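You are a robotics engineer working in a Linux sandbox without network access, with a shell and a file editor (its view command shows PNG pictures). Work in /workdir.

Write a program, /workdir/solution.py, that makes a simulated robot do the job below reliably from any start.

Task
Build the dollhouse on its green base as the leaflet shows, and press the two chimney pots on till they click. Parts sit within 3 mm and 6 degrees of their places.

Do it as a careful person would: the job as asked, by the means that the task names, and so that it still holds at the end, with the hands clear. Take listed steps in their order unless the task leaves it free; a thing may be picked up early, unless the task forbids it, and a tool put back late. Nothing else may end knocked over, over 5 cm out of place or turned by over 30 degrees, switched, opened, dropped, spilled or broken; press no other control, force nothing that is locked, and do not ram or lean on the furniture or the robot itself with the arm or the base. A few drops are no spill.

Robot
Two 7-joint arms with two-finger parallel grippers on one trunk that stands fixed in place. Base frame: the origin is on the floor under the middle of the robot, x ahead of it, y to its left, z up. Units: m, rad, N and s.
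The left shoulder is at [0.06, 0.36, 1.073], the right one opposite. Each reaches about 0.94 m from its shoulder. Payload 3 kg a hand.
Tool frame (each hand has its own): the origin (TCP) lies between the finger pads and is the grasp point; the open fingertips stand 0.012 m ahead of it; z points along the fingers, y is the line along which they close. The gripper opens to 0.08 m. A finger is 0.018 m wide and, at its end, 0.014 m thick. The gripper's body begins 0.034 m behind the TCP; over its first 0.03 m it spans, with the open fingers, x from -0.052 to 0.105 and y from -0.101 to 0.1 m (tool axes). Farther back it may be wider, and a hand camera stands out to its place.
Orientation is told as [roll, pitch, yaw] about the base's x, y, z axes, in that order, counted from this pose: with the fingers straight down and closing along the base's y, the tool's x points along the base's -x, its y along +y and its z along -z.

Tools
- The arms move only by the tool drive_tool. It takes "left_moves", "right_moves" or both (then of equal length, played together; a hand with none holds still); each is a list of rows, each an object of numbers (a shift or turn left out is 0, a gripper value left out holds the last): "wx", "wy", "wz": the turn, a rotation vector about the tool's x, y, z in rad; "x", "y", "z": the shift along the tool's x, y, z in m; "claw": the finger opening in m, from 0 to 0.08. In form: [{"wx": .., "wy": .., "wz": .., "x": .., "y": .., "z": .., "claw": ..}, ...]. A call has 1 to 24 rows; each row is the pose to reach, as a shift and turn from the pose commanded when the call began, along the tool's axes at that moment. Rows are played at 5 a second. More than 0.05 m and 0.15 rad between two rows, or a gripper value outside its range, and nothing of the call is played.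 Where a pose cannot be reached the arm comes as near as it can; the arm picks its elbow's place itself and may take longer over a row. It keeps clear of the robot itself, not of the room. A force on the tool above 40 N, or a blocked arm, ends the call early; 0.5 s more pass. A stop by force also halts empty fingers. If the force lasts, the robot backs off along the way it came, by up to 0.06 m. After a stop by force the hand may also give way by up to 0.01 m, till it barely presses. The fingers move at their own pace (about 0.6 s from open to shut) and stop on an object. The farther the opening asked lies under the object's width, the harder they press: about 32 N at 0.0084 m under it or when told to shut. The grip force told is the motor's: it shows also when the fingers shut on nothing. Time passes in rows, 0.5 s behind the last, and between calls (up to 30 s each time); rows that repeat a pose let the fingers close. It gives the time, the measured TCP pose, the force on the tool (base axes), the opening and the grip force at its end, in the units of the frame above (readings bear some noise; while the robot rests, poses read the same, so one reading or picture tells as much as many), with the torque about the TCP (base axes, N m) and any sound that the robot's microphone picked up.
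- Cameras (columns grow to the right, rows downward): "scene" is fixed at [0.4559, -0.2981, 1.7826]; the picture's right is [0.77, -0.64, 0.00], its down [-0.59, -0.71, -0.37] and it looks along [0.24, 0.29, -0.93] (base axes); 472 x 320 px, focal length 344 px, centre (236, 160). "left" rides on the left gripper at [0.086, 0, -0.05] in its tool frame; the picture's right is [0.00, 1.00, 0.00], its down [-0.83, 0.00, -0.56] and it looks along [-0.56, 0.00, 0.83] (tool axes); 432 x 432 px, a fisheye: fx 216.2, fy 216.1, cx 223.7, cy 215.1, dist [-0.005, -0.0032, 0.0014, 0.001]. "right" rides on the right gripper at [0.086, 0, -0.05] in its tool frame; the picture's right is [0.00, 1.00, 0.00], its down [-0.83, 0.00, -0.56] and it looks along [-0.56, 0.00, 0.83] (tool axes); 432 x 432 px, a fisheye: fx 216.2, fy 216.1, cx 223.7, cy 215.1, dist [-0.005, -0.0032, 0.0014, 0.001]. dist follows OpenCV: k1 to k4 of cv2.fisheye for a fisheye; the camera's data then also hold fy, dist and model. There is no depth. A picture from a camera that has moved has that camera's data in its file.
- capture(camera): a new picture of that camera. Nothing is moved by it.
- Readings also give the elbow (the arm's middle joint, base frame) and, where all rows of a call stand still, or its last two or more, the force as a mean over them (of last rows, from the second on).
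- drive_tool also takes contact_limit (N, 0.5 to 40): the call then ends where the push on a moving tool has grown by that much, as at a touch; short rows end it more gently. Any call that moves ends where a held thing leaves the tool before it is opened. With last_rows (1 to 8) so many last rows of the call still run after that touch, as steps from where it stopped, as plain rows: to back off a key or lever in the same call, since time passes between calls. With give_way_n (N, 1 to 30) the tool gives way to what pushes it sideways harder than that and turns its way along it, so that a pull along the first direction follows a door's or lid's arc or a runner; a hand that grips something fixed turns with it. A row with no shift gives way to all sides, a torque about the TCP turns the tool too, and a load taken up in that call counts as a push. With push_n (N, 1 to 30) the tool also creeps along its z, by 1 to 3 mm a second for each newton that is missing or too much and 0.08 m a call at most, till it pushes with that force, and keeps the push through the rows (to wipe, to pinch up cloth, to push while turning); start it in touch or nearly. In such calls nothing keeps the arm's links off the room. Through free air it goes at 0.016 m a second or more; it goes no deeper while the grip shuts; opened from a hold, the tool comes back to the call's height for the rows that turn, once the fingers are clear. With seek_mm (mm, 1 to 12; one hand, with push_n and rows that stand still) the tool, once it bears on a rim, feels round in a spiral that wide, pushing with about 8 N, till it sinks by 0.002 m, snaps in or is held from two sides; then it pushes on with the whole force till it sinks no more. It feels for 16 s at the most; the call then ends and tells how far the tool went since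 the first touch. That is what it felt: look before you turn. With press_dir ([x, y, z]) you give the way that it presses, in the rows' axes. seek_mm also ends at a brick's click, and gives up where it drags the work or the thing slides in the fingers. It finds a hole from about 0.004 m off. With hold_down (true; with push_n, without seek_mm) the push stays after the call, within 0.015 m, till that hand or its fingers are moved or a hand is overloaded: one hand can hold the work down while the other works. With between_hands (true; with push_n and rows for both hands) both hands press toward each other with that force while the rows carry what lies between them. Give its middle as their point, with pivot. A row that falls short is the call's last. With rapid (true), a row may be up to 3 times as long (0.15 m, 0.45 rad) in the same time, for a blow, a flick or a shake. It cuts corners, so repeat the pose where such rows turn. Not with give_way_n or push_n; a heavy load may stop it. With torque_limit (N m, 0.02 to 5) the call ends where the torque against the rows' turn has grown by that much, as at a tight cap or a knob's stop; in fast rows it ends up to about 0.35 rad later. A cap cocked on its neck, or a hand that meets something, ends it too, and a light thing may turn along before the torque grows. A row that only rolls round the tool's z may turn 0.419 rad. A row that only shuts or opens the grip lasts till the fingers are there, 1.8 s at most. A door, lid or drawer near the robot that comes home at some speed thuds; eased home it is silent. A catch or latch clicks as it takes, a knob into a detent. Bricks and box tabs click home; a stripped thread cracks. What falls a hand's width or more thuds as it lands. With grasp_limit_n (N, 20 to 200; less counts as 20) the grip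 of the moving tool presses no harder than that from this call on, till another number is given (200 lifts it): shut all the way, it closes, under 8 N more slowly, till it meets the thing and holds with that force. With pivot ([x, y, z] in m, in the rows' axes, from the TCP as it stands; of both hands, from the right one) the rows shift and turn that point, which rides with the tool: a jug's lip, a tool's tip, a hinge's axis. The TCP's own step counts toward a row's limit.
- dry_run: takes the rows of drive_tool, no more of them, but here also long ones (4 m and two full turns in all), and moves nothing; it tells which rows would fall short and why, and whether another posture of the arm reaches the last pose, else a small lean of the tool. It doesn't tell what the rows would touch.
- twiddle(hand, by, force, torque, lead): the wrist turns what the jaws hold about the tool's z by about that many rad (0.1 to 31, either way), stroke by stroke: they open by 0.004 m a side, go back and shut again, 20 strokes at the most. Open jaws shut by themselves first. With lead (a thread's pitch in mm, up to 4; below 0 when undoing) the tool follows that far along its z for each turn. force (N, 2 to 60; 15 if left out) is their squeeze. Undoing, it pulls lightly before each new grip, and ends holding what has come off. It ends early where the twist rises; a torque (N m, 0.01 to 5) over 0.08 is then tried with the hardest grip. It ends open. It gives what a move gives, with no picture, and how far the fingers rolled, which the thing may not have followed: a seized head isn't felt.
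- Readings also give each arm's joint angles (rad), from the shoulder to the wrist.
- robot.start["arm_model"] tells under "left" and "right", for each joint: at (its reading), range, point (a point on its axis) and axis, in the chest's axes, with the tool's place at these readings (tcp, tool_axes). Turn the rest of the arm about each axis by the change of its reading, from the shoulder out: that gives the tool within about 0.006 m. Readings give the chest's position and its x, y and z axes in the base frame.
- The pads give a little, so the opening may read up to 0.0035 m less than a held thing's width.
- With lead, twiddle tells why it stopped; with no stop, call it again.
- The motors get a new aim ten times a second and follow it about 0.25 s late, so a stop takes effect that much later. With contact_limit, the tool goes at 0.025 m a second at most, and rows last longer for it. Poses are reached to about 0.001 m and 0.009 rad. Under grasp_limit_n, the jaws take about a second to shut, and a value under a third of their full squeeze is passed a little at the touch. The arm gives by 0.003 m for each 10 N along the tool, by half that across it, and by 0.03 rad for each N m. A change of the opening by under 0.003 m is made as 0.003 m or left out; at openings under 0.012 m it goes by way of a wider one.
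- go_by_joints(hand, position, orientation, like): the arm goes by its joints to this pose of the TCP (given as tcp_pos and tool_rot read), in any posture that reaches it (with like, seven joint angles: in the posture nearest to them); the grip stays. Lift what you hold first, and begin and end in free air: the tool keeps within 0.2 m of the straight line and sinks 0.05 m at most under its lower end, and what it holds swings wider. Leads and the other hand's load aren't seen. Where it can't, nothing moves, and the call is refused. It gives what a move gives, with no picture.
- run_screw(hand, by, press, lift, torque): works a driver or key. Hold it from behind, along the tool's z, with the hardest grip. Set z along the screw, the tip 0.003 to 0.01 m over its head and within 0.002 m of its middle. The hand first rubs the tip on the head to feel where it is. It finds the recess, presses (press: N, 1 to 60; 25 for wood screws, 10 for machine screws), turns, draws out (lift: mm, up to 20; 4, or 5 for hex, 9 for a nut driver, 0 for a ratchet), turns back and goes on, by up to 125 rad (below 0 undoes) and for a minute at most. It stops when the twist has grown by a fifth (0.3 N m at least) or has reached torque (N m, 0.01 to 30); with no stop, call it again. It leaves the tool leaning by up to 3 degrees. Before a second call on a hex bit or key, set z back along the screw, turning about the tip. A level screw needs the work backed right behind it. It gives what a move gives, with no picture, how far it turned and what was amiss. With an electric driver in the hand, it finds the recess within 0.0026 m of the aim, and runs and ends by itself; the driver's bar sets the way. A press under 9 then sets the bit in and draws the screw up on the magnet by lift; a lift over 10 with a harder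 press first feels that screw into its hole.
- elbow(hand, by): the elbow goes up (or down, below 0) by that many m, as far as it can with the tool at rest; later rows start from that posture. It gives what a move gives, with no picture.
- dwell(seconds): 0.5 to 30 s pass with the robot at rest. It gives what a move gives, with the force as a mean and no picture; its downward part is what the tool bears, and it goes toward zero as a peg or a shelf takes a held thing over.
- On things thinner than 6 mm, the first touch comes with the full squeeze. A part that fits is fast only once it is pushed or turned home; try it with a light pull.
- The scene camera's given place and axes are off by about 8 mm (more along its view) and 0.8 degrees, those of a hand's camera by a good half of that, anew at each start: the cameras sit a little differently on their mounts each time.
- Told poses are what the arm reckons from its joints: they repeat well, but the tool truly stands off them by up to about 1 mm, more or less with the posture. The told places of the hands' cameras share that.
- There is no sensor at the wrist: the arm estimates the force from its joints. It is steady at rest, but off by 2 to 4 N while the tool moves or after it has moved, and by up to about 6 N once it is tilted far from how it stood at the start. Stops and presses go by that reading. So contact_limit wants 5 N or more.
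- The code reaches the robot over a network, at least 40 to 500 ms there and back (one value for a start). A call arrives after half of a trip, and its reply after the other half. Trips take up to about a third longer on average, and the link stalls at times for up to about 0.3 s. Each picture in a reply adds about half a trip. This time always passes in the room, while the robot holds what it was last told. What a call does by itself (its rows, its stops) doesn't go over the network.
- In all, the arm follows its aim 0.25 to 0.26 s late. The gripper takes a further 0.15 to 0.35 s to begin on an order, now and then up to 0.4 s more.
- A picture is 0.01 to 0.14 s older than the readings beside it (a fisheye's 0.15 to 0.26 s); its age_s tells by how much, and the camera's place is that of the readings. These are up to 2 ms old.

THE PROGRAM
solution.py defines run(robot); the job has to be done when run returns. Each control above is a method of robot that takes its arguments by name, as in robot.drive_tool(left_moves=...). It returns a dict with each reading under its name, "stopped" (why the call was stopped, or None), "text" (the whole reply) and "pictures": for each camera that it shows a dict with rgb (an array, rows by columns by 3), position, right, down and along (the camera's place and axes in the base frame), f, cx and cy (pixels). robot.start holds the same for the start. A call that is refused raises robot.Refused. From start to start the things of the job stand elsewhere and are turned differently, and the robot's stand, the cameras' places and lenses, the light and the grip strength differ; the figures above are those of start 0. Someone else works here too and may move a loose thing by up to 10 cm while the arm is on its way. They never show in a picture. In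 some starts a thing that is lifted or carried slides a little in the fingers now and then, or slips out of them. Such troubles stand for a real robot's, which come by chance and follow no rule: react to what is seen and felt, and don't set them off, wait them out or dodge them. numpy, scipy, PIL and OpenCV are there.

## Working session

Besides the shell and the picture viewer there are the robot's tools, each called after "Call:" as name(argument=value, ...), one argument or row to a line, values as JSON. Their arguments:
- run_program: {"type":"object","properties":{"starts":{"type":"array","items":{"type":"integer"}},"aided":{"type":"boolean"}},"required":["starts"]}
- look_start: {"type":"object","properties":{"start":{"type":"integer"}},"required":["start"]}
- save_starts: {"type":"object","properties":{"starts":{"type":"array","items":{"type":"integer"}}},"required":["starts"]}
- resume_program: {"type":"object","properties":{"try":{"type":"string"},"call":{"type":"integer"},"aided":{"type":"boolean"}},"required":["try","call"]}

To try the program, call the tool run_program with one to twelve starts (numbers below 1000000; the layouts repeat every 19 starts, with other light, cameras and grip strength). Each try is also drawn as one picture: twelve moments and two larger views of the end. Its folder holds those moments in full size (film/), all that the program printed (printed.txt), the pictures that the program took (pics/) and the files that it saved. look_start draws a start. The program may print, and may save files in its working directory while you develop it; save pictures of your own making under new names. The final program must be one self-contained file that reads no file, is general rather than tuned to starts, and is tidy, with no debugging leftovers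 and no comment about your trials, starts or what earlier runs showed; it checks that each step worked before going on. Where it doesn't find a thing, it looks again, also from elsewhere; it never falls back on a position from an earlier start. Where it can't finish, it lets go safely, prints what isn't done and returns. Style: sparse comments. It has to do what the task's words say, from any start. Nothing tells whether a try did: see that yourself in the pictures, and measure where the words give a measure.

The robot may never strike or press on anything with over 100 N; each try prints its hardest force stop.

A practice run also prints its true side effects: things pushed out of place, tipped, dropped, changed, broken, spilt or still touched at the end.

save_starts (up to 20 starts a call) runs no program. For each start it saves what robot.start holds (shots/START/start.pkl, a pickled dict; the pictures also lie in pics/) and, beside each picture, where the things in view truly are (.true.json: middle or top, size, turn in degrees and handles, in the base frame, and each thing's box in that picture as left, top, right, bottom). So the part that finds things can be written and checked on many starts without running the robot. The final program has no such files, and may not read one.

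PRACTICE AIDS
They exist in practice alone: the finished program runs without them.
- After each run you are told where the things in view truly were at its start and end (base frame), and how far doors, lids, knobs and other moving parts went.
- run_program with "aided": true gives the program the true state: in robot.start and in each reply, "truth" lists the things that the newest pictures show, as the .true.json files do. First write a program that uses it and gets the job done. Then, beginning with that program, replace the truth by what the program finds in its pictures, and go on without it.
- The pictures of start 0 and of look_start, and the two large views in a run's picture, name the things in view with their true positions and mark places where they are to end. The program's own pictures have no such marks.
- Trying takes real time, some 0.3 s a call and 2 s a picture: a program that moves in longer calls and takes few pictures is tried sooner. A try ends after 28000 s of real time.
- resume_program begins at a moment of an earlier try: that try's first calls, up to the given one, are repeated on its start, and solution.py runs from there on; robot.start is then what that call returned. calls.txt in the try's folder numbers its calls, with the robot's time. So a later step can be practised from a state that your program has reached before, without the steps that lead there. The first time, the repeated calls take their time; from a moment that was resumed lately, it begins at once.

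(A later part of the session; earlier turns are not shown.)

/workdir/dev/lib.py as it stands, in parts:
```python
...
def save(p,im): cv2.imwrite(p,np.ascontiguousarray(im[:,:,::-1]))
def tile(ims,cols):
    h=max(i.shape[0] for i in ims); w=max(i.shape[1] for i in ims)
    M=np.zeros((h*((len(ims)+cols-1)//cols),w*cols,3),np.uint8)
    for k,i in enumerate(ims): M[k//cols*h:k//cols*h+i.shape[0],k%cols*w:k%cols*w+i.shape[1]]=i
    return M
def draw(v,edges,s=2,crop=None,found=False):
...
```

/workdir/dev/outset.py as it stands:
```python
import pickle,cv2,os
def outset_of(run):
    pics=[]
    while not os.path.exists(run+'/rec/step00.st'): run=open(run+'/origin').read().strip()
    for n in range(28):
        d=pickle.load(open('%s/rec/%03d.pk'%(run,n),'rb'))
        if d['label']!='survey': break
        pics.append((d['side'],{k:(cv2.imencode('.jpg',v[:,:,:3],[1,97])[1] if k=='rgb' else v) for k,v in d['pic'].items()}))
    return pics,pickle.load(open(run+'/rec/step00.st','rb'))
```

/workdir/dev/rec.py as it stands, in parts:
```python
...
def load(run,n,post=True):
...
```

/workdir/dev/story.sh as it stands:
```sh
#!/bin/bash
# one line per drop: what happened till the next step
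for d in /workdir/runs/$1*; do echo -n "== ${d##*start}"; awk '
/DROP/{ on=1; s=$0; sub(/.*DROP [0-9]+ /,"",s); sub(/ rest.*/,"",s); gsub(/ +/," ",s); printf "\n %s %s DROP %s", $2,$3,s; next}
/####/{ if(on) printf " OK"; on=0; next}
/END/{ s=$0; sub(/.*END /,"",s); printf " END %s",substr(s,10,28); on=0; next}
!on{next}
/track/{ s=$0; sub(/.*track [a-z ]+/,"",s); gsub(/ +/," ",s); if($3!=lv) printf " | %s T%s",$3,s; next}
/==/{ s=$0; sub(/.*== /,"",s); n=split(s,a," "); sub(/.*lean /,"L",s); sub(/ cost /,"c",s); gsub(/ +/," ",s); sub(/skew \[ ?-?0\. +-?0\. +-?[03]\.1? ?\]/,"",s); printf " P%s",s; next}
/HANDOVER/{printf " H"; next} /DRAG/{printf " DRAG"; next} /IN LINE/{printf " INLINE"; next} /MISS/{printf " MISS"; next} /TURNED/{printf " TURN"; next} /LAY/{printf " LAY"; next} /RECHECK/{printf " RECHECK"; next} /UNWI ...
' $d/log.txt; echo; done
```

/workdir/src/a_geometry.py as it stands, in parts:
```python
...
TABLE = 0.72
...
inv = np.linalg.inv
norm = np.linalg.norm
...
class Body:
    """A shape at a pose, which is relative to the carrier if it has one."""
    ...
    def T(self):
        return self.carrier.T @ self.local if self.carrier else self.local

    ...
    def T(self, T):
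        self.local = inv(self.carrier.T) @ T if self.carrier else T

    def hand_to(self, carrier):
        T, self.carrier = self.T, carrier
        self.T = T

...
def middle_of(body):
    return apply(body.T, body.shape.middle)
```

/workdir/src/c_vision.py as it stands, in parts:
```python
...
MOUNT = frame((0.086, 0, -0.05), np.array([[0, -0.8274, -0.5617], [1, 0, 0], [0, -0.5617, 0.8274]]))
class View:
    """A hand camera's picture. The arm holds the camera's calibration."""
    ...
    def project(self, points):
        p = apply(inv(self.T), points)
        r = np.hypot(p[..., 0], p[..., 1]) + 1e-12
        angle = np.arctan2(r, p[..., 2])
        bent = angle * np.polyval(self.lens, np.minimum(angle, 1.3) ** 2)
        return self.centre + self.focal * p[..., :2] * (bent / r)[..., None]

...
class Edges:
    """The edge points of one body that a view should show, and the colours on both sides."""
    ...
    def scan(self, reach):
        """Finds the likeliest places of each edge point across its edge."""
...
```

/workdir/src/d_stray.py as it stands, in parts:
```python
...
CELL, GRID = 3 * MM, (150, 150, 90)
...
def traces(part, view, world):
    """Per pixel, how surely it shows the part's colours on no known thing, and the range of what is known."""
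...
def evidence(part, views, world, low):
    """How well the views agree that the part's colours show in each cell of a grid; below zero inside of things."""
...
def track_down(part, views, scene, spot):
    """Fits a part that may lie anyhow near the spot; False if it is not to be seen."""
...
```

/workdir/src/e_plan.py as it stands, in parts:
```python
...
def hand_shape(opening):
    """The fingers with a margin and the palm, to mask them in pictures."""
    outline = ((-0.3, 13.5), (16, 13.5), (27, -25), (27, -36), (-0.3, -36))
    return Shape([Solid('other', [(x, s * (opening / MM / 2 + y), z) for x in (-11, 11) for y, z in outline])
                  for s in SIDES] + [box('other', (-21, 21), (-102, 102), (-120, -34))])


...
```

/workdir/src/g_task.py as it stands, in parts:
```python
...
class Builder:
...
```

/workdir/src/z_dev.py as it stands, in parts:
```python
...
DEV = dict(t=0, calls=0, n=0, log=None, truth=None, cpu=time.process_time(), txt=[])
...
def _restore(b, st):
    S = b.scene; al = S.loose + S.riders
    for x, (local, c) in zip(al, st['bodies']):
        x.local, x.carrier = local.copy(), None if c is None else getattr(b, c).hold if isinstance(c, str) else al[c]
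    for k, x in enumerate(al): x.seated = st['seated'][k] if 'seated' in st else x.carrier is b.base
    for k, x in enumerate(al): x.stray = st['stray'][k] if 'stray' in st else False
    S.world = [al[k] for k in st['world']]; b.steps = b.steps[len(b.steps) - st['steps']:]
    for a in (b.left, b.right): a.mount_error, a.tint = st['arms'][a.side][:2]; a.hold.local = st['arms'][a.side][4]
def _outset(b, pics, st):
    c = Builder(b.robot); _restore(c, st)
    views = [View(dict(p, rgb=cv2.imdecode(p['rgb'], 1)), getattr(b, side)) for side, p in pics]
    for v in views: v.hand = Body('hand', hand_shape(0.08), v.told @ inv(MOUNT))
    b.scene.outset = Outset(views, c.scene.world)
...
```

View /workdir/v/a.png

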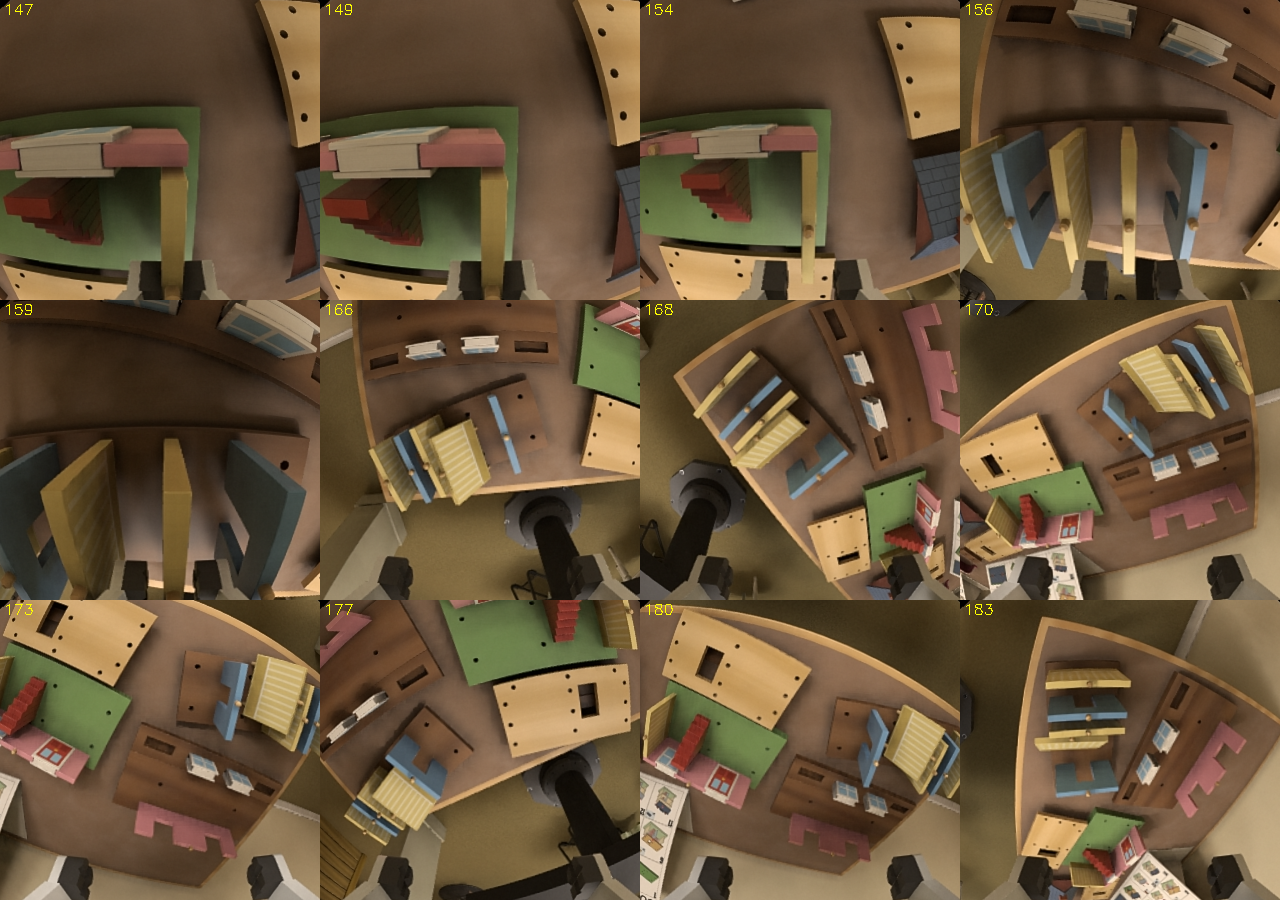

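```bash
cd /workdir/dev; cat > fin.py <<'E'
from plan_t import *
import lib,json
from outset import outset_of
def fviews(run,nums,b,side='left',w=0.08):
    out=[]
    for n in nums:
        f='/workdir/runs/%s/pics/%03d_%s'%(run,n,side); p=json.load(open(f+'.json')); p['rgb']=cv2.imread(f+'.png')[:,:,::-1].copy()
        v=View(p,getattr(b,side)); v.hand=Body('hand',hand_shape(w),v.told@inv(MOUNT)); v.name=str(n); out.append(v)
    return out
def case800():
    b=Builder(FR()); lib._restore(b,pickle.load(open('/workdir/runs/028_start800/rec/step05.st','rb'))); lib._outset(b,*outset_of('/workdir/runs/028_start800'))
    part=b.scene.side_walls[1]; part.hand_to(None); part.rest=part.T; part.stray=True
    return b,part
if __name__=='__main__':
    lib.DEV['quiet']=False
    b,part=case800(); V=fviews('027_start800',[166,168,170,173],b); spot=middle_of(part)[:2]
    t=time.time(); print(track_down(part,V,b.scene,spot),time.time()-t)
    V+=fviews('027_start800',[177,180,183,185],b); print(track_down(part,V,b.scene,spot))
    pickle.dump(part.T,open('/tmp/p800.pk','wb'))
    ims=[]
    for v in V[::2]+fviews('027_start800',[188,190],b,w=0.024):
        E=[e for e in (Edges(v,x,b.scene.world) for x in b.scene.side_walls+b.scene.inner_walls) if len(e.local)]
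        for e in E: e.scan(4)
        c=np.clip(v.project(middle_of(part)).astype(int),80,352); ims.append(draw(v,E,3,(c[0]-80,c[1]-70,c[0]+80,c[1]+70)))
    save('/workdir/v/a.png',tile(ims,3))
E
python fin.py
```

```text
   guess 0.53 [0.46 0.12 0.75] [ 0.6 -0.1 -0.8]
   guess 0.52 [0.43 0.38 0.82] [ 0.   0.1 -1. ]
   guess 0.52 [0.47 0.13 0.75] [ 0.5  0.  -0.9]
   guess 0.51 [0.51 0.14 0.79] [0.5 0.5 0.7]
   guess 0.51 [0.47 0.12 0.77] [ 0.  -1.   0.2]
  track side wall 0.42 [0.65 0.29 0.72] up [-0.23 -0.94 -0.24]
False 16.39502763748169
   guess 0.59 [0.46 0.12 0.76] [0.4 0.9 0.1]
   guess 0.59 [0.46 0.13 0.76] [-0.2 -0.9 -0.3]
   guess 0.59 [0.46 0.12 0.77] [ 0.1 -1.  -0. ]
   guess 0.59 [0.45 0.12 0.76] [ 0.1 -1.  -0. ]
   guess 0.59 [0.46 0.12 0.76] [ 0.4 -0.9 -0.2]
  track side wall 0.29 [0.65 0.28 0.74] up [-0.4   0.33 -0.86]
False
```

View /workdir/v/a.png

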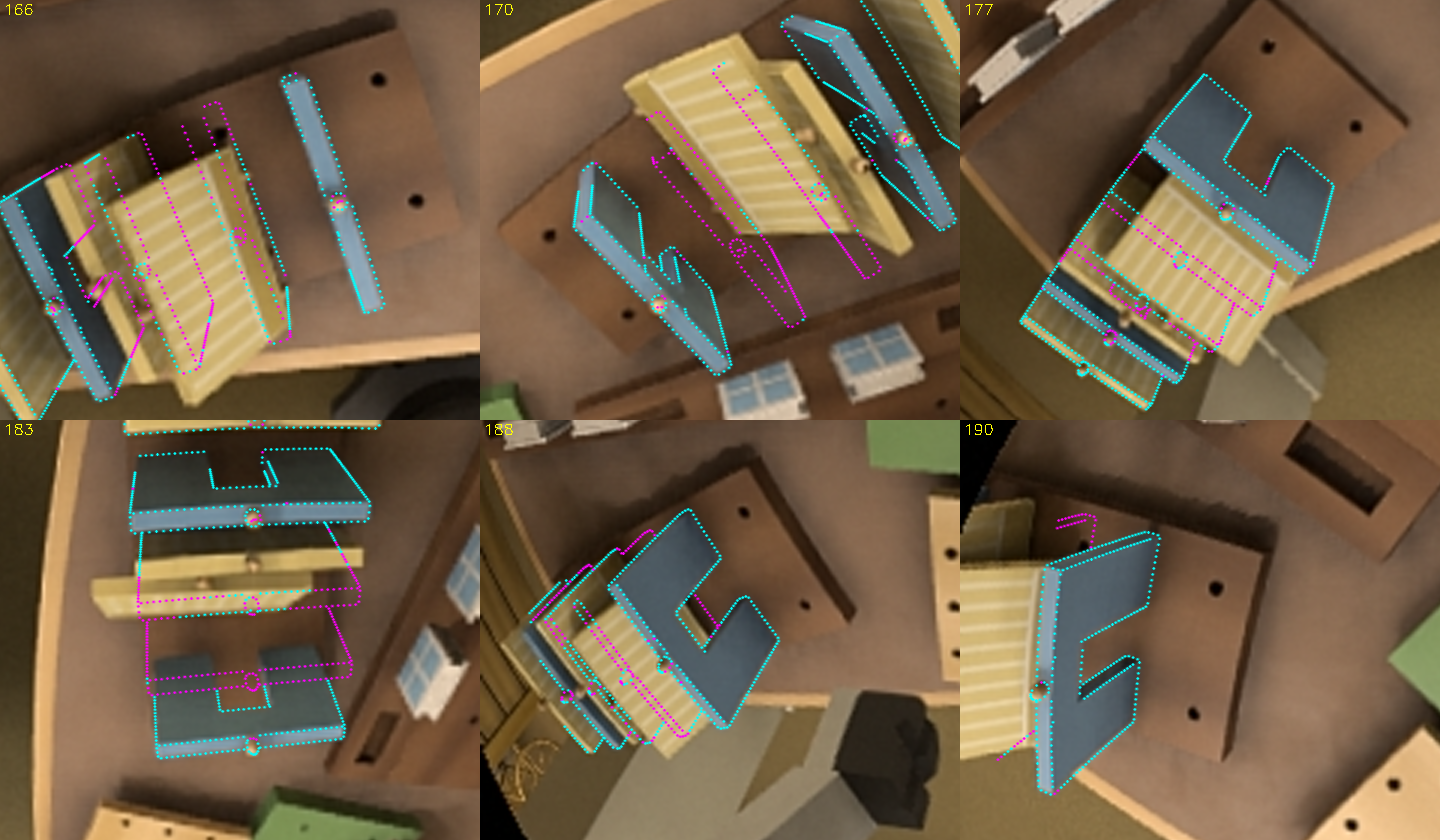

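```bash
cd /workdir/dev; nproc; free -g | head -2; bash story.sh 025_start6 | cut -c1-260; bash story.sh 026_start7 | cut -c1-330
```

```text
2
               total        used        free      shared  buff/cache   available
Mem:               3           0           3           0           0           3
== 600
 c41 v15 DROP staircase hand [ 0.839 -0.45 0.857] | v19 T0.72 [ 0.934 -0.507 0.733] up [-1. -0.01 0. ] PL45c19.4 w63  s s MISS | v25 T0.76 [ 0.934 -0.507 0.732] up [-1. 0.01 -0. ] PL33c51.7 w63 skew [-0.4 0. -0.4] s s MISS | v31 T0.77 [ 0.934 -0.507 0.733] up 
== 601
 c41 v15 DROP staircase hand [ 0.856 -0.434 0.857] | v19 T0.81 [ 0.86 -0.433 0.764] up [-0. 0. 1.] PL30c1.5 w26  OK
 c80 v26 DROP door wall hand [0.821 0.284 0.874] | v30 T0.77 [0.819 0.284 0.768] up [-0. -0. 1.] PL25c2.9 w59  OK
 c118 v38 DROP door hand [0.841 0.069 0.907] | v42 T0.48 [ 0.93 -0.086 0.743] up [ 0.97 -0.24 -0.09] | v46 T0.48 [ 0.939 -0.103 0.72 ] up [-0.89 0.31 -0.34] END the door is not to be found'
== 602
 c41 v15 DROP staircase hand [ 0.86 -0.43 0.875] | v19 T0.79 [ 0.879 -0.403 0.746] up [-0.95 -0.28 -0.12] PL22c20.6 w63 skew [-0.3 0. 0. ] MISS | v25 T0.79 [ 0.88 -0.372 0.74 ] up [-0.97 -0.22 -0.01] PL17c37.9 w39 skew [0.3 0. 0. ] H H UNW OK
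 c131 v39 DROP window hand [0.805 0.184 0.868] | v43 T0.69 [0.738 0.205 0.741] up [ 0.01 0. -1. ] PL15c0.4 w44 skew [ 0.8 -0. -3. ] TURN PL15c3.2 w15  H TURN H TURN H PL20c1.0
 c197 v59 DROP door wall hand [0.863 0.29 0.818] s | v63 T0.77 [0.861 0.29 0.767] up [-0. -0. 1.] PL20c1.0 w59  s
 c217 v65 DROP door wall hand [0.85 0.19 0.906] | v69 T0.77 [0.868 0.204 0.739] up [ 0.02 -1. -0.02] PL29c33.1 w59  H H OK
 c376 v112 DROP floor hand [0.734 0.068 0.889] | v116 T0.77 [0.616 0.085 0.742] up [0.04 0.01 1. ] PL2c0.0 w36  OK
 c418 v124 DROP window wall hand [0.914 0.293 0.894] | v128 T0.84 [0.864 0.301 0.737] up [-0. 1. -0.02] PL1c38.6 w59  H H OK
 c505 v148 DROP window hand [0.802 0.238 0.921] | v152 T0.78 [0.969 0.318 0.726] up [0.02 1. 0.03] END no grasp on the window is in
== 603
 c41 v15 DROP staircase hand [ 0.855 -0.437 0.858] | v19 T0.78 [ 0.859 -0.441 0.765] up [-0. 0. 1.] PL25c1.6 w26  OK
 c80 v26 DROP window hand [0.813 0.168 0.854] | v30 T0.79 [0.762 0.193 0.736] up [-0.3 -0.95 -0.08] PL5c11.6 w44  H SLID TURN H H UNW PL25c1.6 s
 c156 v45 DROP door wall hand [ 0.822 -0. 0.9 ] | v49 T0.72 [0.804 0.028 0.743] up [ 0. 1. -0.] END no grasp on the door wall is
== 604
 c41 v15 DROP staircase hand [ 0.883 -0.42 0.884] | v19 T0.76 [ 0.863 -0.421 0.764] up [0. 0.01 1. ] PL20c0.5 w26  OK
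 c87 v29 DROP window hand [0.795 0.202 0.854] | v33 T0.77 [0.796 0.215 0.753] up [-0.89 0.01 0.46] PL31c0.4 w44  TURN PL31c4.3 w44  s MISS | v40 T0.79 [0.797 0.229 0.746] up [-0.01 -0.02 1. ] PL31c7.7 w15  TURN PL30c32.1 w15  H s
 c126 v43 DROP window hand [0.795 0.21 0.892] | v47 T0.81 [0.834 0.215 0.741] up [0.03 1. 0.04] PL28c16.7 w44  H TURN H H UNW TURN H H PL15c0.4 PL15c0.6 s
 c237 v72 DROP door wall hand [0.806 0.044 0.906] | v76 T0.71 [0.796 0.034 0.78 ] up [0. 0.1 0.99] PL21c0.4 w59  OK
 c348 v106 DROP inner wall hand [0.69 0.225 0.911] | v110 T0.77 [0.632 0.269 0.736] up [-0.97 -0.23 0.07] PL44c34.8 w70  H H UNW OK
 c417 v123 DROP floor hand [0.702 0.062 0.869] | v127 T0.82 [0.7 0.069 0.78 ] up [0.12 0.85 0.51] PL32c16.1 w9  H OK
 c473 v140 DROP window wall hand [0.92 0.318 0.894] | v144 T0.79 [0.919 0.319 0.768] up [-0. -0. 1.] PL35c2.5 w59  OK
 c529 v157 DROP window hand [0.803 0.279 0.906] | v161 T0.80 [0.803 0.296 0.746] up [0.01 0.01 1. ] PL17c5.0 w44  OK
 c660 v198 DROP side wall hand [0.68 0.363 0.82 ] | v202 T0.61 [0.64 0.363 0.769] up [0.33 0. 0.95] PL2c35.7 w8 skew [ 0.3 -0. 0. ] MISS | v208 T0.58 [0.64 0.362 0.77 ] up [-0.33 0.01 0.94] PL2c36.8 w8 skew [ 0.3 -0. 0. ] MISS | v214 T0.58 [0.64 0.362 0.769] u
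== 605
 c41 v15 DROP staircase hand [ 0.899 -0.462 0.884] | v19 T0.73 [ 0.88 -0.464 0.763] up [0.01 0.01 1. ] PL35c1.7 w26  OK
 c80 v26 DROP door wall hand [0.838 0.29 0.88 ] | v30 T0.80 [0.833 0.325 0.738] up [-0. -1. -0.03] PL29c35.1 w59  H H OK
 c145 v45 DROP door hand [0.863 0.076 0.911] | v49 T0.53 [ 0.932 -0.005 0.729] up [-0.92 -0.15 -0.35] | v53 T0.41 [0.955 0.012 0.755] up [-0.37 0.28 -0.89] END the door is not to be found'
== 606
 c41 v15 DROP staircase hand [ 0.86 -0.43 0.883] | v19 T0.71 [ 0.885 -0.436 0.775] up [-0. -0.91 0.42] PL10c26.2 w26  H H UNW OK
 c116 v34 DROP door wall hand [0.843 0.301 0.892] | v38 T0.78 [0.841 0.3 0.768] up [-0. 0. 1.] PL25c1.8 w59  OK
 c155 v46 DROP door hand [0.839 0.089 0.909] | v50 T0.53 [ 0.916 -0.047 0.727] up [-0.92 -0.17 -0.34] | v54 T0.49 [ 0.916 -0.046 0.728] up [ 0.93 0.17 -0.33] END the door is not to be found'
== 607
 c41 v15 DROP staircase hand [ 0.854 -0.457 0.882] | v19 T0.76 [ 0.836 -0.46 0.764] up [-0. 0.01 1. ] PL30c1.1 w26  OK
 c79 v26 DROP window hand [0.823 0.171 0.854] | v30 T0.76 [0.789 0.165 0.736] up [ 0.48 -0.88 0.01] PL14c28.5 w44  s TURN PL39c12.5 w44  s s MISS | v38 T0.81 [0.784 0.163 0.734] up [-0.39 0.92 0.01] PL6c39.1 w44 skew [ 0.3 -0. -0. ] H H PL25c3.4 s
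 c164 v51 DROP door wall hand [0.837 0.012 0.907] | v55 T0.74 [0.827 0.015 0.779] up [-0. 0.18 0.98] PL18c27.4 w8  H H OK
 c319 v96 DROP floor hand [0.729 0.037 0.87 ] | v100 T0.81 [0.673 0.038 0.742] up [-0. 0.01 1. ] PL10c2.1 w58  OK
 c365 v110 DROP window wall hand [0.906 0.301 0.893] | v114 T0.82 [0.859 0.283 0.737] up [ 0. -1. -0.03] PL2c34.9 w59  H H OK
 c448 v132 DROP window hand [0.806 0.221 0.923] | v136 T0.65 [0.681 0.174 0.742] up [-0. 0.01 -1. ] PL42c9.0 w44  TURN PL15c7.2 w15  H OK
 c503 v148 DROP side wall hand [0.707 0.06 0.961] | v152 T0.83 [0.663 0.133 0.724] up [-1. 0.02 -0.06] END no grasp on the side wall is
== 608
 c41 v15 DROP staircase hand [ 0.889 -0.456 0.858]
== 609
 c41 v15 DROP staircase hand [ 0.906 -0.463 0.883] | v19 T0.77 [ 0.889 -0.451 0.763] up [-0. 0.01 1. ] PL35c1.7 w26  s
 c61 v22 DROP staircase hand [ 0.834 -0.038 0.875] | v26 T0.67 [ 0.876 -0.036 0.768] up [-0. -1. -0.01] PL45c8.7 w26  H RECHECK OK
 c125 v42 DROP door wall hand [0.828 0.273 0.878] | v46 T0.76 [0.826 0.273 0.768] up [-0. 0. 1.] PL20c0.5 w59  OK
 c163 v54 DROP door hand [0.81 0.051 0.908] | v58 T0.45 [ 0.923 -0.109 0.732] up [ 0.95 -0.32 -0.02] | v62 T0.40 [ 0.919 -0.026 0.739] up [-0.99 -0.1 -0.03] END the door is not to be found'
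== 610
 c41 v15 DROP staircase hand [ 0.868 -0.451 0.884] | v19 T0.76 [ 0.89 -0.464 0.765] up [-0. -1. -0.01] PL30c5.4 w26  H OK
 c92 v30 DROP door wall hand [0.836 0.302 0.875] | v34 T0.79 [0.834 0.302 0.768] up [ 0. -0. 1.] PL15c0.4 w59  OK
 c133 v43 DROP door hand [0.806 0.061 0.908] | v47 T0.54 [ 0.929 -0.068 0.724] up [ 0.91 -0.28 0.3 ] | v51 T0.52 [ 0.932 -0.072 0.723] up [ 0.89 0.4 -0.21] END the door is not to be found'
== 611
 c41 v15 DROP staircase hand [ 0.856 -0.438 0.883] | v19 T0.77 [ 0.836 -0.437 0.764] up [-0. 0. 1.] PL15c0.4 w26  OK
 c82 v27 DROP window hand [0.781 0.187 0.868] | v31 T0.81 [0.792 0.187 0.743] up [ 0.36 -0.93 0.01] PL21c30.6 w44  H UNW H PL15c0.5 s
 c148 v44 DROP door wall hand [0.798 0.009 0.906] | v48 T0.75 [ 0.83 -0.005 0.737] up [ 0.02 -0.95 -0.31] PL27c45.9 w30 skew [ 0.3 0. -0. ] H H s OK
 c314 v91 DROP floor hand [0.697 0.047 0.87 ] | v95 T0.82 [0.696 0.079 0.787] up [0.02 0.92 0.39] PL28c6.4 w9  H SLID OK
 c365 v105 DROP window wall hand [0.897 0.289 0.893] | v109 T0.80 [0.931 0.3 0.734] up [-0. -0.97 -0.26] END no grasp on the window wall 
== 700
 c79 v26 DROP door hand [0.859 0.078 0.912] | v30 T0.70 [0.82 0.058 0.762] up [-1. 0.02 -0.02] PL15c25.9 w15  H H OK
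 c214 v66 DROP inner wall hand [0.793 0.031 0.924] | v70 T0.73 [0.808 0.047 0.778] up [0.51 0.05 0.86] PL31c33.5 w8  H H RECHECK OK
 c364 v112 DROP side wall hand [0.623 0.291 0.912] | v116 T0.47 [0.655 0.312 0.778] up [-0. -0.09 1. ] | v120 T0.80 [0.615 0.312 0.773] up [-0. -0.15 0.99] PL11c1.5 w8 skew [ 1.1 -0. -3. ] OK
 c413 v128 DROP side wall hand [0.754 0.201 0.944] | v132 T0.26 [0.813 0.12 0.85 ] up [-0.18 -0.02 0.98] | v136 T0.19 [0.812 0.123 0.853] up [ 0.14 -0.04 0.99] | v140 T0.26 [0.812 0.124 0.851] up [ 0.05 -0.04 1. ] | v144 T0.58 [0.593 0.207 0.771] up [0.58 0.47 0.67] PL38c0.7 w8 skew [ 1.1 -0. -3. ] | v149 T0.21 [0.428 0.001 0.75
 c590 v193 DROP roof hand [ 0.662 -0.219 0.991] | v197 T0.48 [ 0.645 -0.223 0.755] up [-0.01 0.03 1. ] | v201 T0.45 [ 0.66 -0.226 0.761] up [0.11 0.01 0.99] | v205 T0.32 [ 0.645 -0.282 0.773] up [-0.01 0.02 1. ] | v209 T0.34 [ 0.644 -0.283 0.773] up [-0. 0.01 1. ] END the roof is not to be found'
== 701
 c119 v38 DROP side wall hand [0.67 0.116 0.911] | v42 T0.84 [0.789 0.156 0.741] up [1. 0.07 0.02] PL19c12.1 w70  H UNW OK
 c203 v63 DROP inner wall hand [0.617 0.266 0.893] | v67 T0.80 [0.64 0.295 0.738] up [ 1. 0. -0.] PL30c15.4 w32  H UNW OK
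 c452 v132 DROP inner wall hand [0.775 0.039 0.993] | v136 T0.74 [ 0.656 -0.006 0.737] up [ 0.93 -0.01 -0.37] PL8c1.9 w32  s H UNW OK
 c523 v151 DROP roof hand [0.714 0.04 1.028] UNW | v155 T0.63 [0.668 0.05 0.748] up [ 0. -0.58 -0.82] DRAG | v159 T0.63 [0.664 0.043 0.749] up [-0. 0.59 -0.81] DRAG | v163 T0.64 [0.656 0.035 0.75 ] up [ 0.05 0.63 -0.77] DRAG | v167 T0.64 [ 0.659 -0.005 0.75 ] up [-0.06 -0.64 -0.77] DRAG | v171 T0.55 [ 0.662 -0.044 0.751] up [ 0.
== 702
 c181 v57 DROP inner wall hand [0.767 0.009 0.907] | v61 T0.76 [0.78 0.051 0.741] up [ 1. -0. 0.01] DRAG | v65 T0.76 [0.761 0.048 0.741] up [-1. 0. -0.] PL20c19.4 w32 skew [ 0.2 -0. -0.2] H OK
 c342 v105 DROP side wall hand [0.775 0.098 0.994] | v109 T0.30 [0.783 0.101 0.848] up [ 0.12 -0.12 0.99] | v113 T0.28 [0.782 0.101 0.851] up [0.11 0.04 0.99] | v117 T0.47 [ 0.592 -0.33 0.785] up [ 0.47 -0.01 -0.88] | v121 T0.46 [0.601 0.163 0.786] up [ 0.54 -0. 0.84] END the side wall is not to be f
 c396 v123 DROP inner wall hand [0.634 0.386 0.819] s | v127 T0.82 [0.653 0.323 0.737] up [ 1. 0. -0.01] PL0c8.4 w32  H s SLID s s s SLID SLID s SLID s s s s s s s s s s s s s s LAY | v183 T0.71 [ 0.831 -0.205 0.789] up [-0. -0. 1.] PL15c0.3 w8  SLID s s s SLID s s s s s SLID SLID s s s OK
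 c784 v255 DROP roof hand [ 0.645 -0.264 0.888] | v259 T0.78 [ 0.659 -0.261 0.771] up [ 0. -0.01 1. ] PL15c1.5 w60  s
 c802 v261 DROP roof hand [ 0.658 -0.26 0.917] | v265 T0.33 [ 0.639 -0.237 0.739] up [ 0.01 -0.59 -0.81] | v269 T0.76 [ 0.644 -0.238 0.771] up [ 0. -0.01 1. ] PL15c1.1 w60  OK
== 703
 c121 v39 DROP side wall hand [ 0.753 -0.024 0.915] | v43 T0.77 [0.667 0.109 0.724] up [-1. -0.01 0. ] PL30c22.0 w70  H UNW OK
 c196 v60 DROP inner wall hand [0.772 0.038 0.908] | v64 T0.74 [0.789 0.052 0.776] up [0.51 0. 0.86] PL34c33.6 w8  H H OK
 c337 v101 DROP side wall hand [0.627 0.32 0.82 ] | v105 T0.75 [0.643 0.321 0.769] up [0. 0. 1.] PL20c0.7 w8 skew [ 1.1 -0. -3. ] OK
 c434 v131 DROP roof hand [ 0.676 -0.184 0.991] | v135 T0.78 [ 0.647 -0.232 0.771] up [-0.1 0.02 1. ] PL20c1.7 w60  OK
 c507 v154 DROP chimney pot hand [ 0.711 -0.44 0.843] | v158 T0.79 [ 0.729 -0.446 0.729] up [1. 0.06 0.06] PL15c12.0 w16  H UNW RECHECK
== 704
 c132 v44 DROP side wall hand [ 0.737 -0.079 0.915] | v48 T0.76 [ 0.743 -0.08 0.773] up [-0. -0. 1.] INLINE RECHECK OK
 c163 v55 DROP side wall hand [0.74 0.129 0.916] | v59 T0.74 [0.601 0.131 0.762] up [-0. 0.16 -0.99] PL24c2.1 w8  H OK
 c214 v69 DROP inner wall hand [0.674 0.158 0.916] | v73 T0.78 [0.682 0.134 0.739] up [-0.95 -0.12 0.29] PL18c5.5 w32  H OK
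 c338 v107 DROP side wall hand [ 0.718 -0.017 0.994] | v111 T0.34 [ 0.737 -0.082 0.824] up [-0.05 0.99 0.14] | v115 T0.32 [ 0.742 -0.083 0.85 ] up [-0.01 1. 0.01] | v119 T0.41 [ 0.743 -0.081 0.853] up [-0.17 -0.03 0.99] | v123 T0.62 [ 0.73 -0.058 0.84 ] up [-0.21 -0.01 0.98] PL20c0.3 w8  | v128 T0.33 [ 0.732 -0.062 0.847] up [-0
 c854 v312 DROP side wall hand [0.719 0.191 0.948] | v316 T0.23 [0.766 0.104 0.853] up [-0.08 -0.03 1. ] | v320 T0.28 [0.531 0.156 0.767] up [-0.02 -0.99 -0.1 ] | v324 T0.27 [0.764 0.104 0.856] up [ 0.02 -0.02 1. ] | v328 T0.41 [0.595 0.216 0.803] up [-0.11 -0.05 0.99] END the side wall is not to be f
 c1640 v576 DROP floor hand [ 0.794 -0.285 0.856] | v580 T0.84 [ 0.829 -0.267 0.743] up [-0. 0. 1.] PL0c0.0 w36  s s s s s s s s s s s s s s LAY s s | v624 T0.85 [ 0.829 -0.268 0.743] up [0. 0. 1.] PL0c0.0 w36  s s s s s s s s s s s s s s LAY s s | v660 T0.85 [ 0.831 -0.269 0.743] up [0. 0. 1.] PL0c0.0 w36  s s s s s s s s s s s
== 705
 c119 v38 DROP side wall hand [ 0.719 -0.064 0.908] | v42 T0.82 [ 0.697 -0.11 0.734] up [ 0.96 -0. -0.27] DRAG | v46 T0.78 [ 0.715 -0.088 0.741] up [-0.9 -0. -0.43] DRAG | v50 T0.82 [ 0.68 -0.09 0.737] up [ 0.94 -0.02 -0.35] PL16c21.8 w70 skew [ 0.2 -0. 0.2] H UNW RECHECK OK
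 c236 v69 DROP inner wall hand [0.651 0.253 0.82 ] | v73 T0.78 [0.659 0.256 0.77 ] up [-0. -0. 1.] PL0c0.6 w8  OK
 c345 v104 DROP window hand [0.774 0.206 0.945] | v108 T0.74 [0.742 0.219 0.742] up [ 0.43 -0.9 -0.08] PL23c40.1 w44  TURN PL23c32.4 w44  H UNW H UNW OK
 c435 v128 DROP side wall hand [0.672 0.287 0.913] | v132 T0.24 [0.514 0.115 0.721] up [-0.92 -0.37 0.12] | v136 T0.23 [0.516 0.132 0.761] up [-0.09 0.99 -0.09] | v140 T0.29 [0.619 0.39 0.763] up [ 0.19 0.1 -0.98] | v144 T0.51 [0.969 0.374 0.705] up [ 0.73 -0.68 -0.03] END the side wall is not to be f
 c554 v168 DROP chimney pot hand [ 0.744 -0.216 0.873] | v172 T0.78 [ 0.749 -0.139 0.73 ] up [-0.12 0.99 0.05] PL15c28.9 w16  LAY s s | v178 T0.81 [ 0.748 -0.138 0.728] up [ 0.08 -1. -0.03] PL15c28.9 w16  LAY s s | v184 T0.79 [ 0.744 -0.14 0.729] up [ 1. 0.07 -0.02] PL15c28.9 w16  LAY s s | v190 T0.82 [ 0.744 -0.141 0.728] up [-
 c829 v240 DROP chimney pot hand [ 0.628 -0.414 0.764] s | v244 T0.82 [ 0.633 -0.407 0.729] up [ 0.61 -0.79 0.03] PL15c12.0 w16  H s
 c849 v246 DROP chimney pot hand [ 0.638 -0.416 0.842] | v250 T0.80 [ 0.665 -0.442 0.73 ] up [-0.67 0.74 0.05] PL15c13.6 w16  H SLID UNW RECHECK
== 706
 c144 v47 DROP side wall hand [ 0.723 -0.07 0.907] | v51 T0.82 [ 0.712 -0.061 0.741] up [ 1. 0.01 -0.03] PL0c40.7 w70 skew [-0. -0. -0.3] H H s OK
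 c228 v70 DROP inner wall hand [0.739 0.019 0.915] | v74 T0.68 [ 0.696 -0.016 0.749] up [ 0.9 -0.02 -0.44] PL41c31.5 w32  H H UNW OK
 c388 v117 DROP side wall hand [0.636 0.258 0.912] | v121 T0.82 [0.645 0.261 0.768] up [0. 0. 1.] PL15c0.5 w8 skew [ 0.8 -0. -3. ] OK
 c428 v130 DROP side wall hand [0.748 0.112 0.986] | v134 T0.60 [0.771 0.131 0.757] up [ 0.24 -0.02 0.97] DRAG | v138 T0.70 [0.772 0.128 0.76 ] up [-0.34 -0.01 0.94] PL54c60.2 w8 skew [-0.6 -0. -0. ] UNW s s MISS | v144 T0.71 [0.772 0.128 0.76 ] up [-0.34 -0.01 0.94] PL54c100.3 w8 skew [-0.6 -0. -0. ] s s MISS | v150 T0.69 [0.77
== 707
 c140 v45 DROP side wall hand [ 0.751 -0.069 0.908] | v49 T0.75 [ 0.756 -0.068 0.781] up [ 0. -0. 1.] PL15c0.4 w8  OK
 c180 v57 DROP side wall hand [0.768 0.112 0.909] | v61 T0.77 [0.779 0.11 0.773] up [ 0. -0. 1.] INLINE OK
 c332 v104 DROP inner wall hand [0.632 0.354 0.894] | v108 T0.82 [0.639 0.353 0.769] up [-0. -0. 1.] PL15c0.3 w8 skew [ 0.8 -0. -3. ] OK
 c420 v131 DROP chimney pot hand [ 0.704 -0.41 0.764] | v135 T0.79 [ 0.687 -0.4 0.729] up [-0.22 -0.98 -0.01] PL15c12.0 w16  H OK
 c476 v147 DROP chimney pot hand [ 0.761 -0.05 1.016] | v151 T0.55 [ 0.764 -0.044 0.946] up [ 0.87 0.41 -0.26] | v155 T0.54 [ 0.764 -0.048 0.948] up [ 0.34 0.65 -0.68] | v159 T0.61 [ 0.747 -0.079 0.954] up [0.79 0.22 0.57] PL37c7.8 w16 skew [-0.5 0. 0.6] | v164 T0.69 [0.775 0.088 0.963] up [0.19 0.13 0.97] PL4c4.2 w16 skew [ 0. 
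== 708
 c85 v27 DROP door hand [0.846 0.06 0.909] | v31 T0.66 [0.728 0.036 0.746] up [ 0.09 -0.99 0.07] PL0c30.5 w64  H H OK
 c171 v52 DROP side wall hand [0.619 0.198 0.82 ] | v56 T0.78 [0.643 0.191 0.769] up [0. 0. 1.] PL20c1.5 w8 skew [ 1.1 -0. -3. ] s
 c188 v58 DROP side wall hand [0.658 0.187 0.815] | v62 T0.80 [0.643 0.19 0.769] up [-0. -0. 1.] PL20c1.2 w8  OK
 c246 v76 DROP inner wall hand [0.773 0.021 0.908] | v80 T0.76 [0.794 0.063 0.741] up [ 1. -0.02 0. ] DRAG | v84 T0.79 [0.754 0.062 0.742] up [-1. 0.01 -0. ] PL0c18.9 w32  H OK
 c390 v118 DROP side wall hand [0.659 0.304 0.882] | v122 T0.80 [0.674 0.3 0.769] up [-0. 0. 1.] PL20c0.9 w8 skew [ 1.1 -0. -3. ] UNW RECHECK OK
 c441 v133 DROP side wall hand [0.794 0.11 0.994] | v137 T0.75 [0.692 0.147 0.765] up [ 0. -1. 0.] PL55c10.0 w8 skew [ 1.8 -0. -2.6] UNW UNW OK
 c531 v158 DROP roof hand [ 0.688 -0.154 0.99 ] | v162 T0.41 [ 0.722 -0.202 0.763] up [ 0.04 -0.01 1. ] | v166 T0.28 [ 0.718 -0.204 0.736] up [-0.03 0.55 -0.84] | v170 T0.30 [ 0.75 -0.219 0.748] up [ 0.27 -0.82 -0.51] | v174 T0.16 [ 0.704 -0.117 0.816] up [ 0.99 -0.11 0.04] END the roof is not to be found'
== 709
 c142 v46 DROP side wall hand [0.673 0.215 0.913] | v50 T0.77 [0.731 0.264 0.746] up [0.82 0. 0.58] PL39c41.0 w8 skew [ 0.6 0. -0. ] MISS | v56 T0.80 [0.728 0.274 0.735] up [ 0.95 -0.01 0.3 ] DRAG | v60 T0.81 [0.736 0.25 0.732] up [-0.97 -0.04 0.22] DRAG s | v64 T0.83 [0.731 0.25 0.724] up [-1. -0.01 -0.04] DRAG | v68 T0.82 [0.7
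 c344 v106 DROP inner wall hand [0.574 0.223 0.894] | v110 T0.82 [0.589 0.222 0.769] up [-0. 0. 1.] PL15c0.7 w8 skew [ 0.8 -0. -3. ] OK
 c570 v178 DROP chimney pot hand [ 0.749 -0.444 0.817] | v182 T0.85 [ 0.751 -0.445 0.733] up [ 0.01 -0.02 1. ] PL25c2.2 w16 skew [ 0.1 0. -0.2] RECHECK OK
 c622 v193 DROP chimney pot hand [ 0.718 -0.256 0.878] | v197 T0.73 [ 0.714 -0.197 0.728] up [ 0.96 -0.26 -0.03] PL15c22.5 w16  s s MISS | v203 T0.77 [ 0.714 -0.197 0.729] up [ 0.99 -0.11 0. ] PL15c32.0 w16  s s MISS | v209 T0.75 [ 0.714 -0.197 0.729] up [0.02 1. 0.01] DRAG UNW | v213 T0.80 [ 0.714 -0.202 0.729] up [0.87 0.49 0.
== 710
 c89 v31 DROP door hand [0.797 0.296 0.888] | v35 T0.71 [0.833 0.346 0.741] up [ 0. -1. -0.02] PL31c29.4 w44 skew [0.2 0. 0.2] H OK
 c162 v53 DROP side wall hand [ 0.736 -0.028 0.914] | v57 T0.54 [ 0.701 -0.105 0.73 ] up [-0.83 0.09 0.55] | v61 T0.81 [ 0.708 -0.092 0.739] up [-0.95 -0.17 -0.26] PL18c41.6 w70 skew [0.2 0. 0.2] H H UNW s s SLID s s s s s s s s s s s s s s LAY | v131 T0.28 [0.636 0.009 0.79 ] up [-0.12 -0.14 0.98] | v135 T0.28 [0.635 0.007 0.79
 c447 v151 DROP inner wall hand [0.746 0.06 0.916] | v155 T0.73 [0.74 0.057 0.751] up [-0.97 0.01 0.25] PL17c20.7 w70 skew [-0.2 -0. 0.2] MISS | v161 T0.71 [0.745 0.072 0.742] up [ 1. 0.01 -0. ] DRAG | v165 T0.72 [0.73 0.062 0.742] up [-1. -0.01 0. ] DRAG | v169 T0.72 [0.746 0.072 0.742] up [ 1. 0. -0.] DRAG | v173 T0.69 [0.735 
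 c747 v242 DROP side wall hand [0.616 0.403 0.912] | v246 T0.20 [0.398 0.441 0.785] up [-0.12 0.67 -0.74] | v250 T0.19 [0.412 0.527 0.776] up [0.14 0.98 0.11] | v254 T0.27 [ 0.63 -0.036 0.857] up [-0.52 -0.84 -0.16] | v258 T0.42 [0.573 0.206 0.781] up [ 0.07 -0.04 1. ] END the side wall is not to be f
== 711
 c79 v26 DROP door hand [0.822 0.102 0.911] | v30 T0.68 [0.821 0.1 0.776] up [-0.01 -0.01 1. ] INLINE RECHECK OK
 c131 v44 DROP side wall hand [ 0.766 -0.043 0.916] | v48 T0.73 [ 0.777 -0.04 0.777] up [-0.15 -0.1 0.98] PL27c0.7 w8  OK
 c283 v90 DROP side wall hand [0.73 0.044 0.997] | v94 T0.83 [0.691 0.067 0.786] up [-0. 0.99 -0.11] PL55c4.9 w8 skew [ 1.8 -0. -2.6] UNW UNW UNW END the right hand cannot reach 
 c366 v112 DROP side wall hand [0.688 0.243 0.921] | v116 T0.82 [0.723 0.197 0.739] up [1. 0.04 0.08] PL18c21.8 w70 skew [-0.2 -0. -0.2] s s MISS | v122 T0.81 [0.723 0.197 0.739] up [1. 0.02 0.09] DRAG | v126 T0.78 [0.728 0.214 0.733] up [ 0.98 -0.07 0.17] PL10c13.5 w70  H H UNW UNW UNW END the right hand cannot reach 
 c500 v150 DROP inner wall hand [0.617 0.309 0.886] | v154 T0.83 [0.625 0.309 0.769] up [ 0. -0. 1.] PL15c0.3 w8 skew [ 0.8 -0. -3. ] UNW UNW UNW END the right hand cannot reach 
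```

```bash
cd /workdir/dev; sed -i "/not to be found' in l: break/d" bench.py; cat > tr.py <<'E'
from bench import *
ims=[]
for name in sys.argv[1:]:
    b,part,views,spot=open_case(name); others=[x for x in b.scene.world if x is not part]
    for v in views[::2]:
        s=traces(part,v,others)[0]; c=np.clip(v.project(spot).astype(int),130,302); cr=(slice(c[1]-130,c[1]+130),slice(c[0]-130,c[0]+130))
        ims+=[cv2.resize(x[cr],(390,390),interpolation=cv2.INTER_CUBIC) for x in (v.rgb.astype(np.uint8),np.uint8(np.clip(s,0,1)*255)[...,None].repeat(3,2))]
save('/workdir/v/a.png',tile(ims,4))
E
python tr.py 702:109 704:111 700:132
```

```text
(no output)
```

View /workdir/v/a.png

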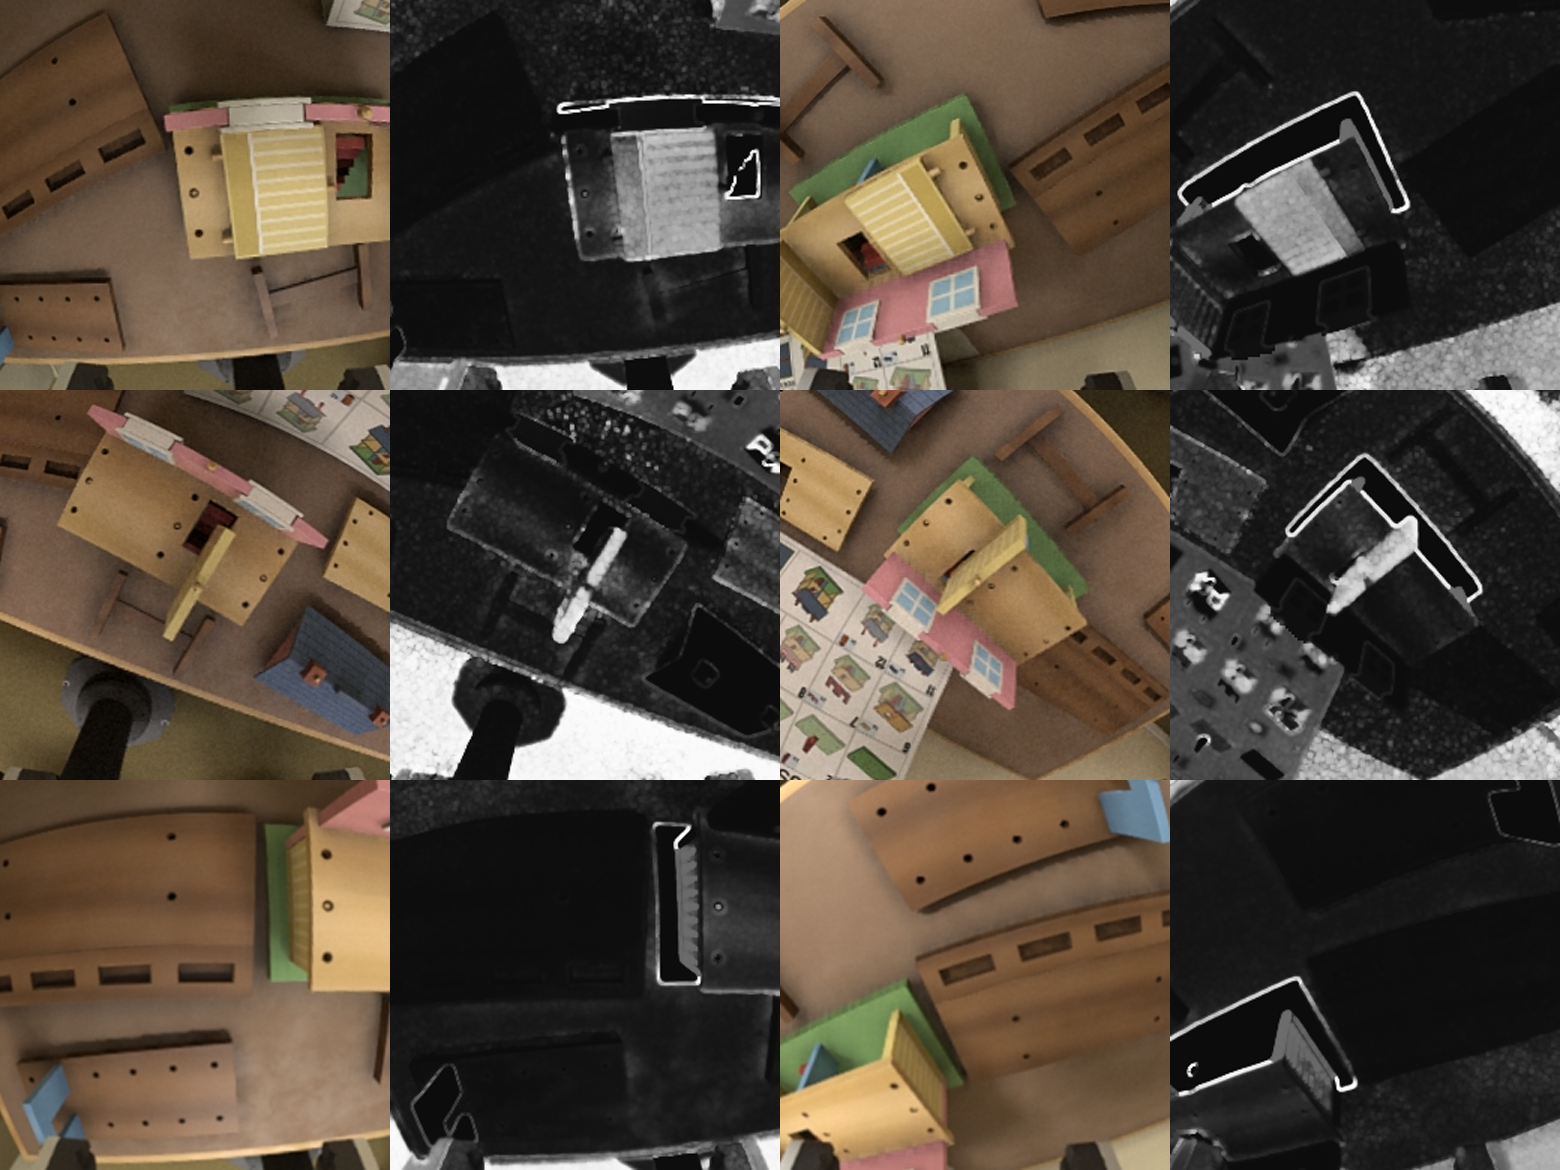

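```bash
cd /workdir/dev; python - <<'E'
import pickle
for n in ('702:109','704:111'):
    print('\n'.join(pickle.load(open('/tmp/bench/a_%s.pk'%n,'rb'))[3]))
E
cat > gr.py <<'E'
from bench import *
ims=[]
for name in sys.argv[1:]:
    b,part,views,spot=open_case(name); others=[x for x in b.scene.world if x is not part]; spot=spot[:2]
    low=np.r_[spot - CELL * GRID[0] / 2, TABLE - 0.006]; outset=b.scene.outset
    early = sorted(outset.views, key=lambda view: norm(view.T[:2, 3] - spot))[:7]
    c=evidence(part, early, outset.world, low); g=evidence(part,views,others,low)
    h=g*np.clip(1.7 - 2.3 * cv2.dilate(c, np.ones((5, 5))), 0.3, 1)
    for G in (g,c,h):
        ims.append(cv2.resize(np.uint8(np.clip(np.hstack([G.max(2),G.max(1)])[::-1,::-1],0,1)*255),None,fx=2,fy=2)[...,None].repeat(3,2))
save('/workdir/v/a.png',tile(ims,3))
E
python gr.py 702:109 704:111 800:0
```

```text
   guess 0.47 [0.58 0.12 0.82] [-0.4 -0.3 -0.8]
   guess 0.46 [0.58 0.13 0.83] [-0.4 -0.1 -0.9]
   guess 0.46 [0.58 0.12 0.82] [-0.1 -0.3  0.9]
   guess 0.46 [0.57 0.14 0.83] [-0.3  0.  -1. ]
   guess 0.45 [0.58 0.12 0.83] [ 0.3 -0.9 -0.2]
  track side wall 0.30 [0.78 0.1  0.85] up [ 0.12 -0.12  0.99]
   guess 0.55 [ 0.55 -0.16  0.94] [-0.8 -0.6 -0.2]
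   guess 0.54 [0.53 0.16 0.91] [-0.1 -0.2 -1. ]
   guess 0.54 [0.56 0.13 0.95] [-0.8  0.6  0.1]
   guess 0.54 [0.53 0.16 0.92] [-0.2 -1.   0.1]
   guess 0.53 [ 0.54 -0.17  0.93] [-0.6  0.1 -0.8]
  track side wall 0.34 [ 0.74 -0.08  0.82] up [-0.05  0.99  0.14]
```

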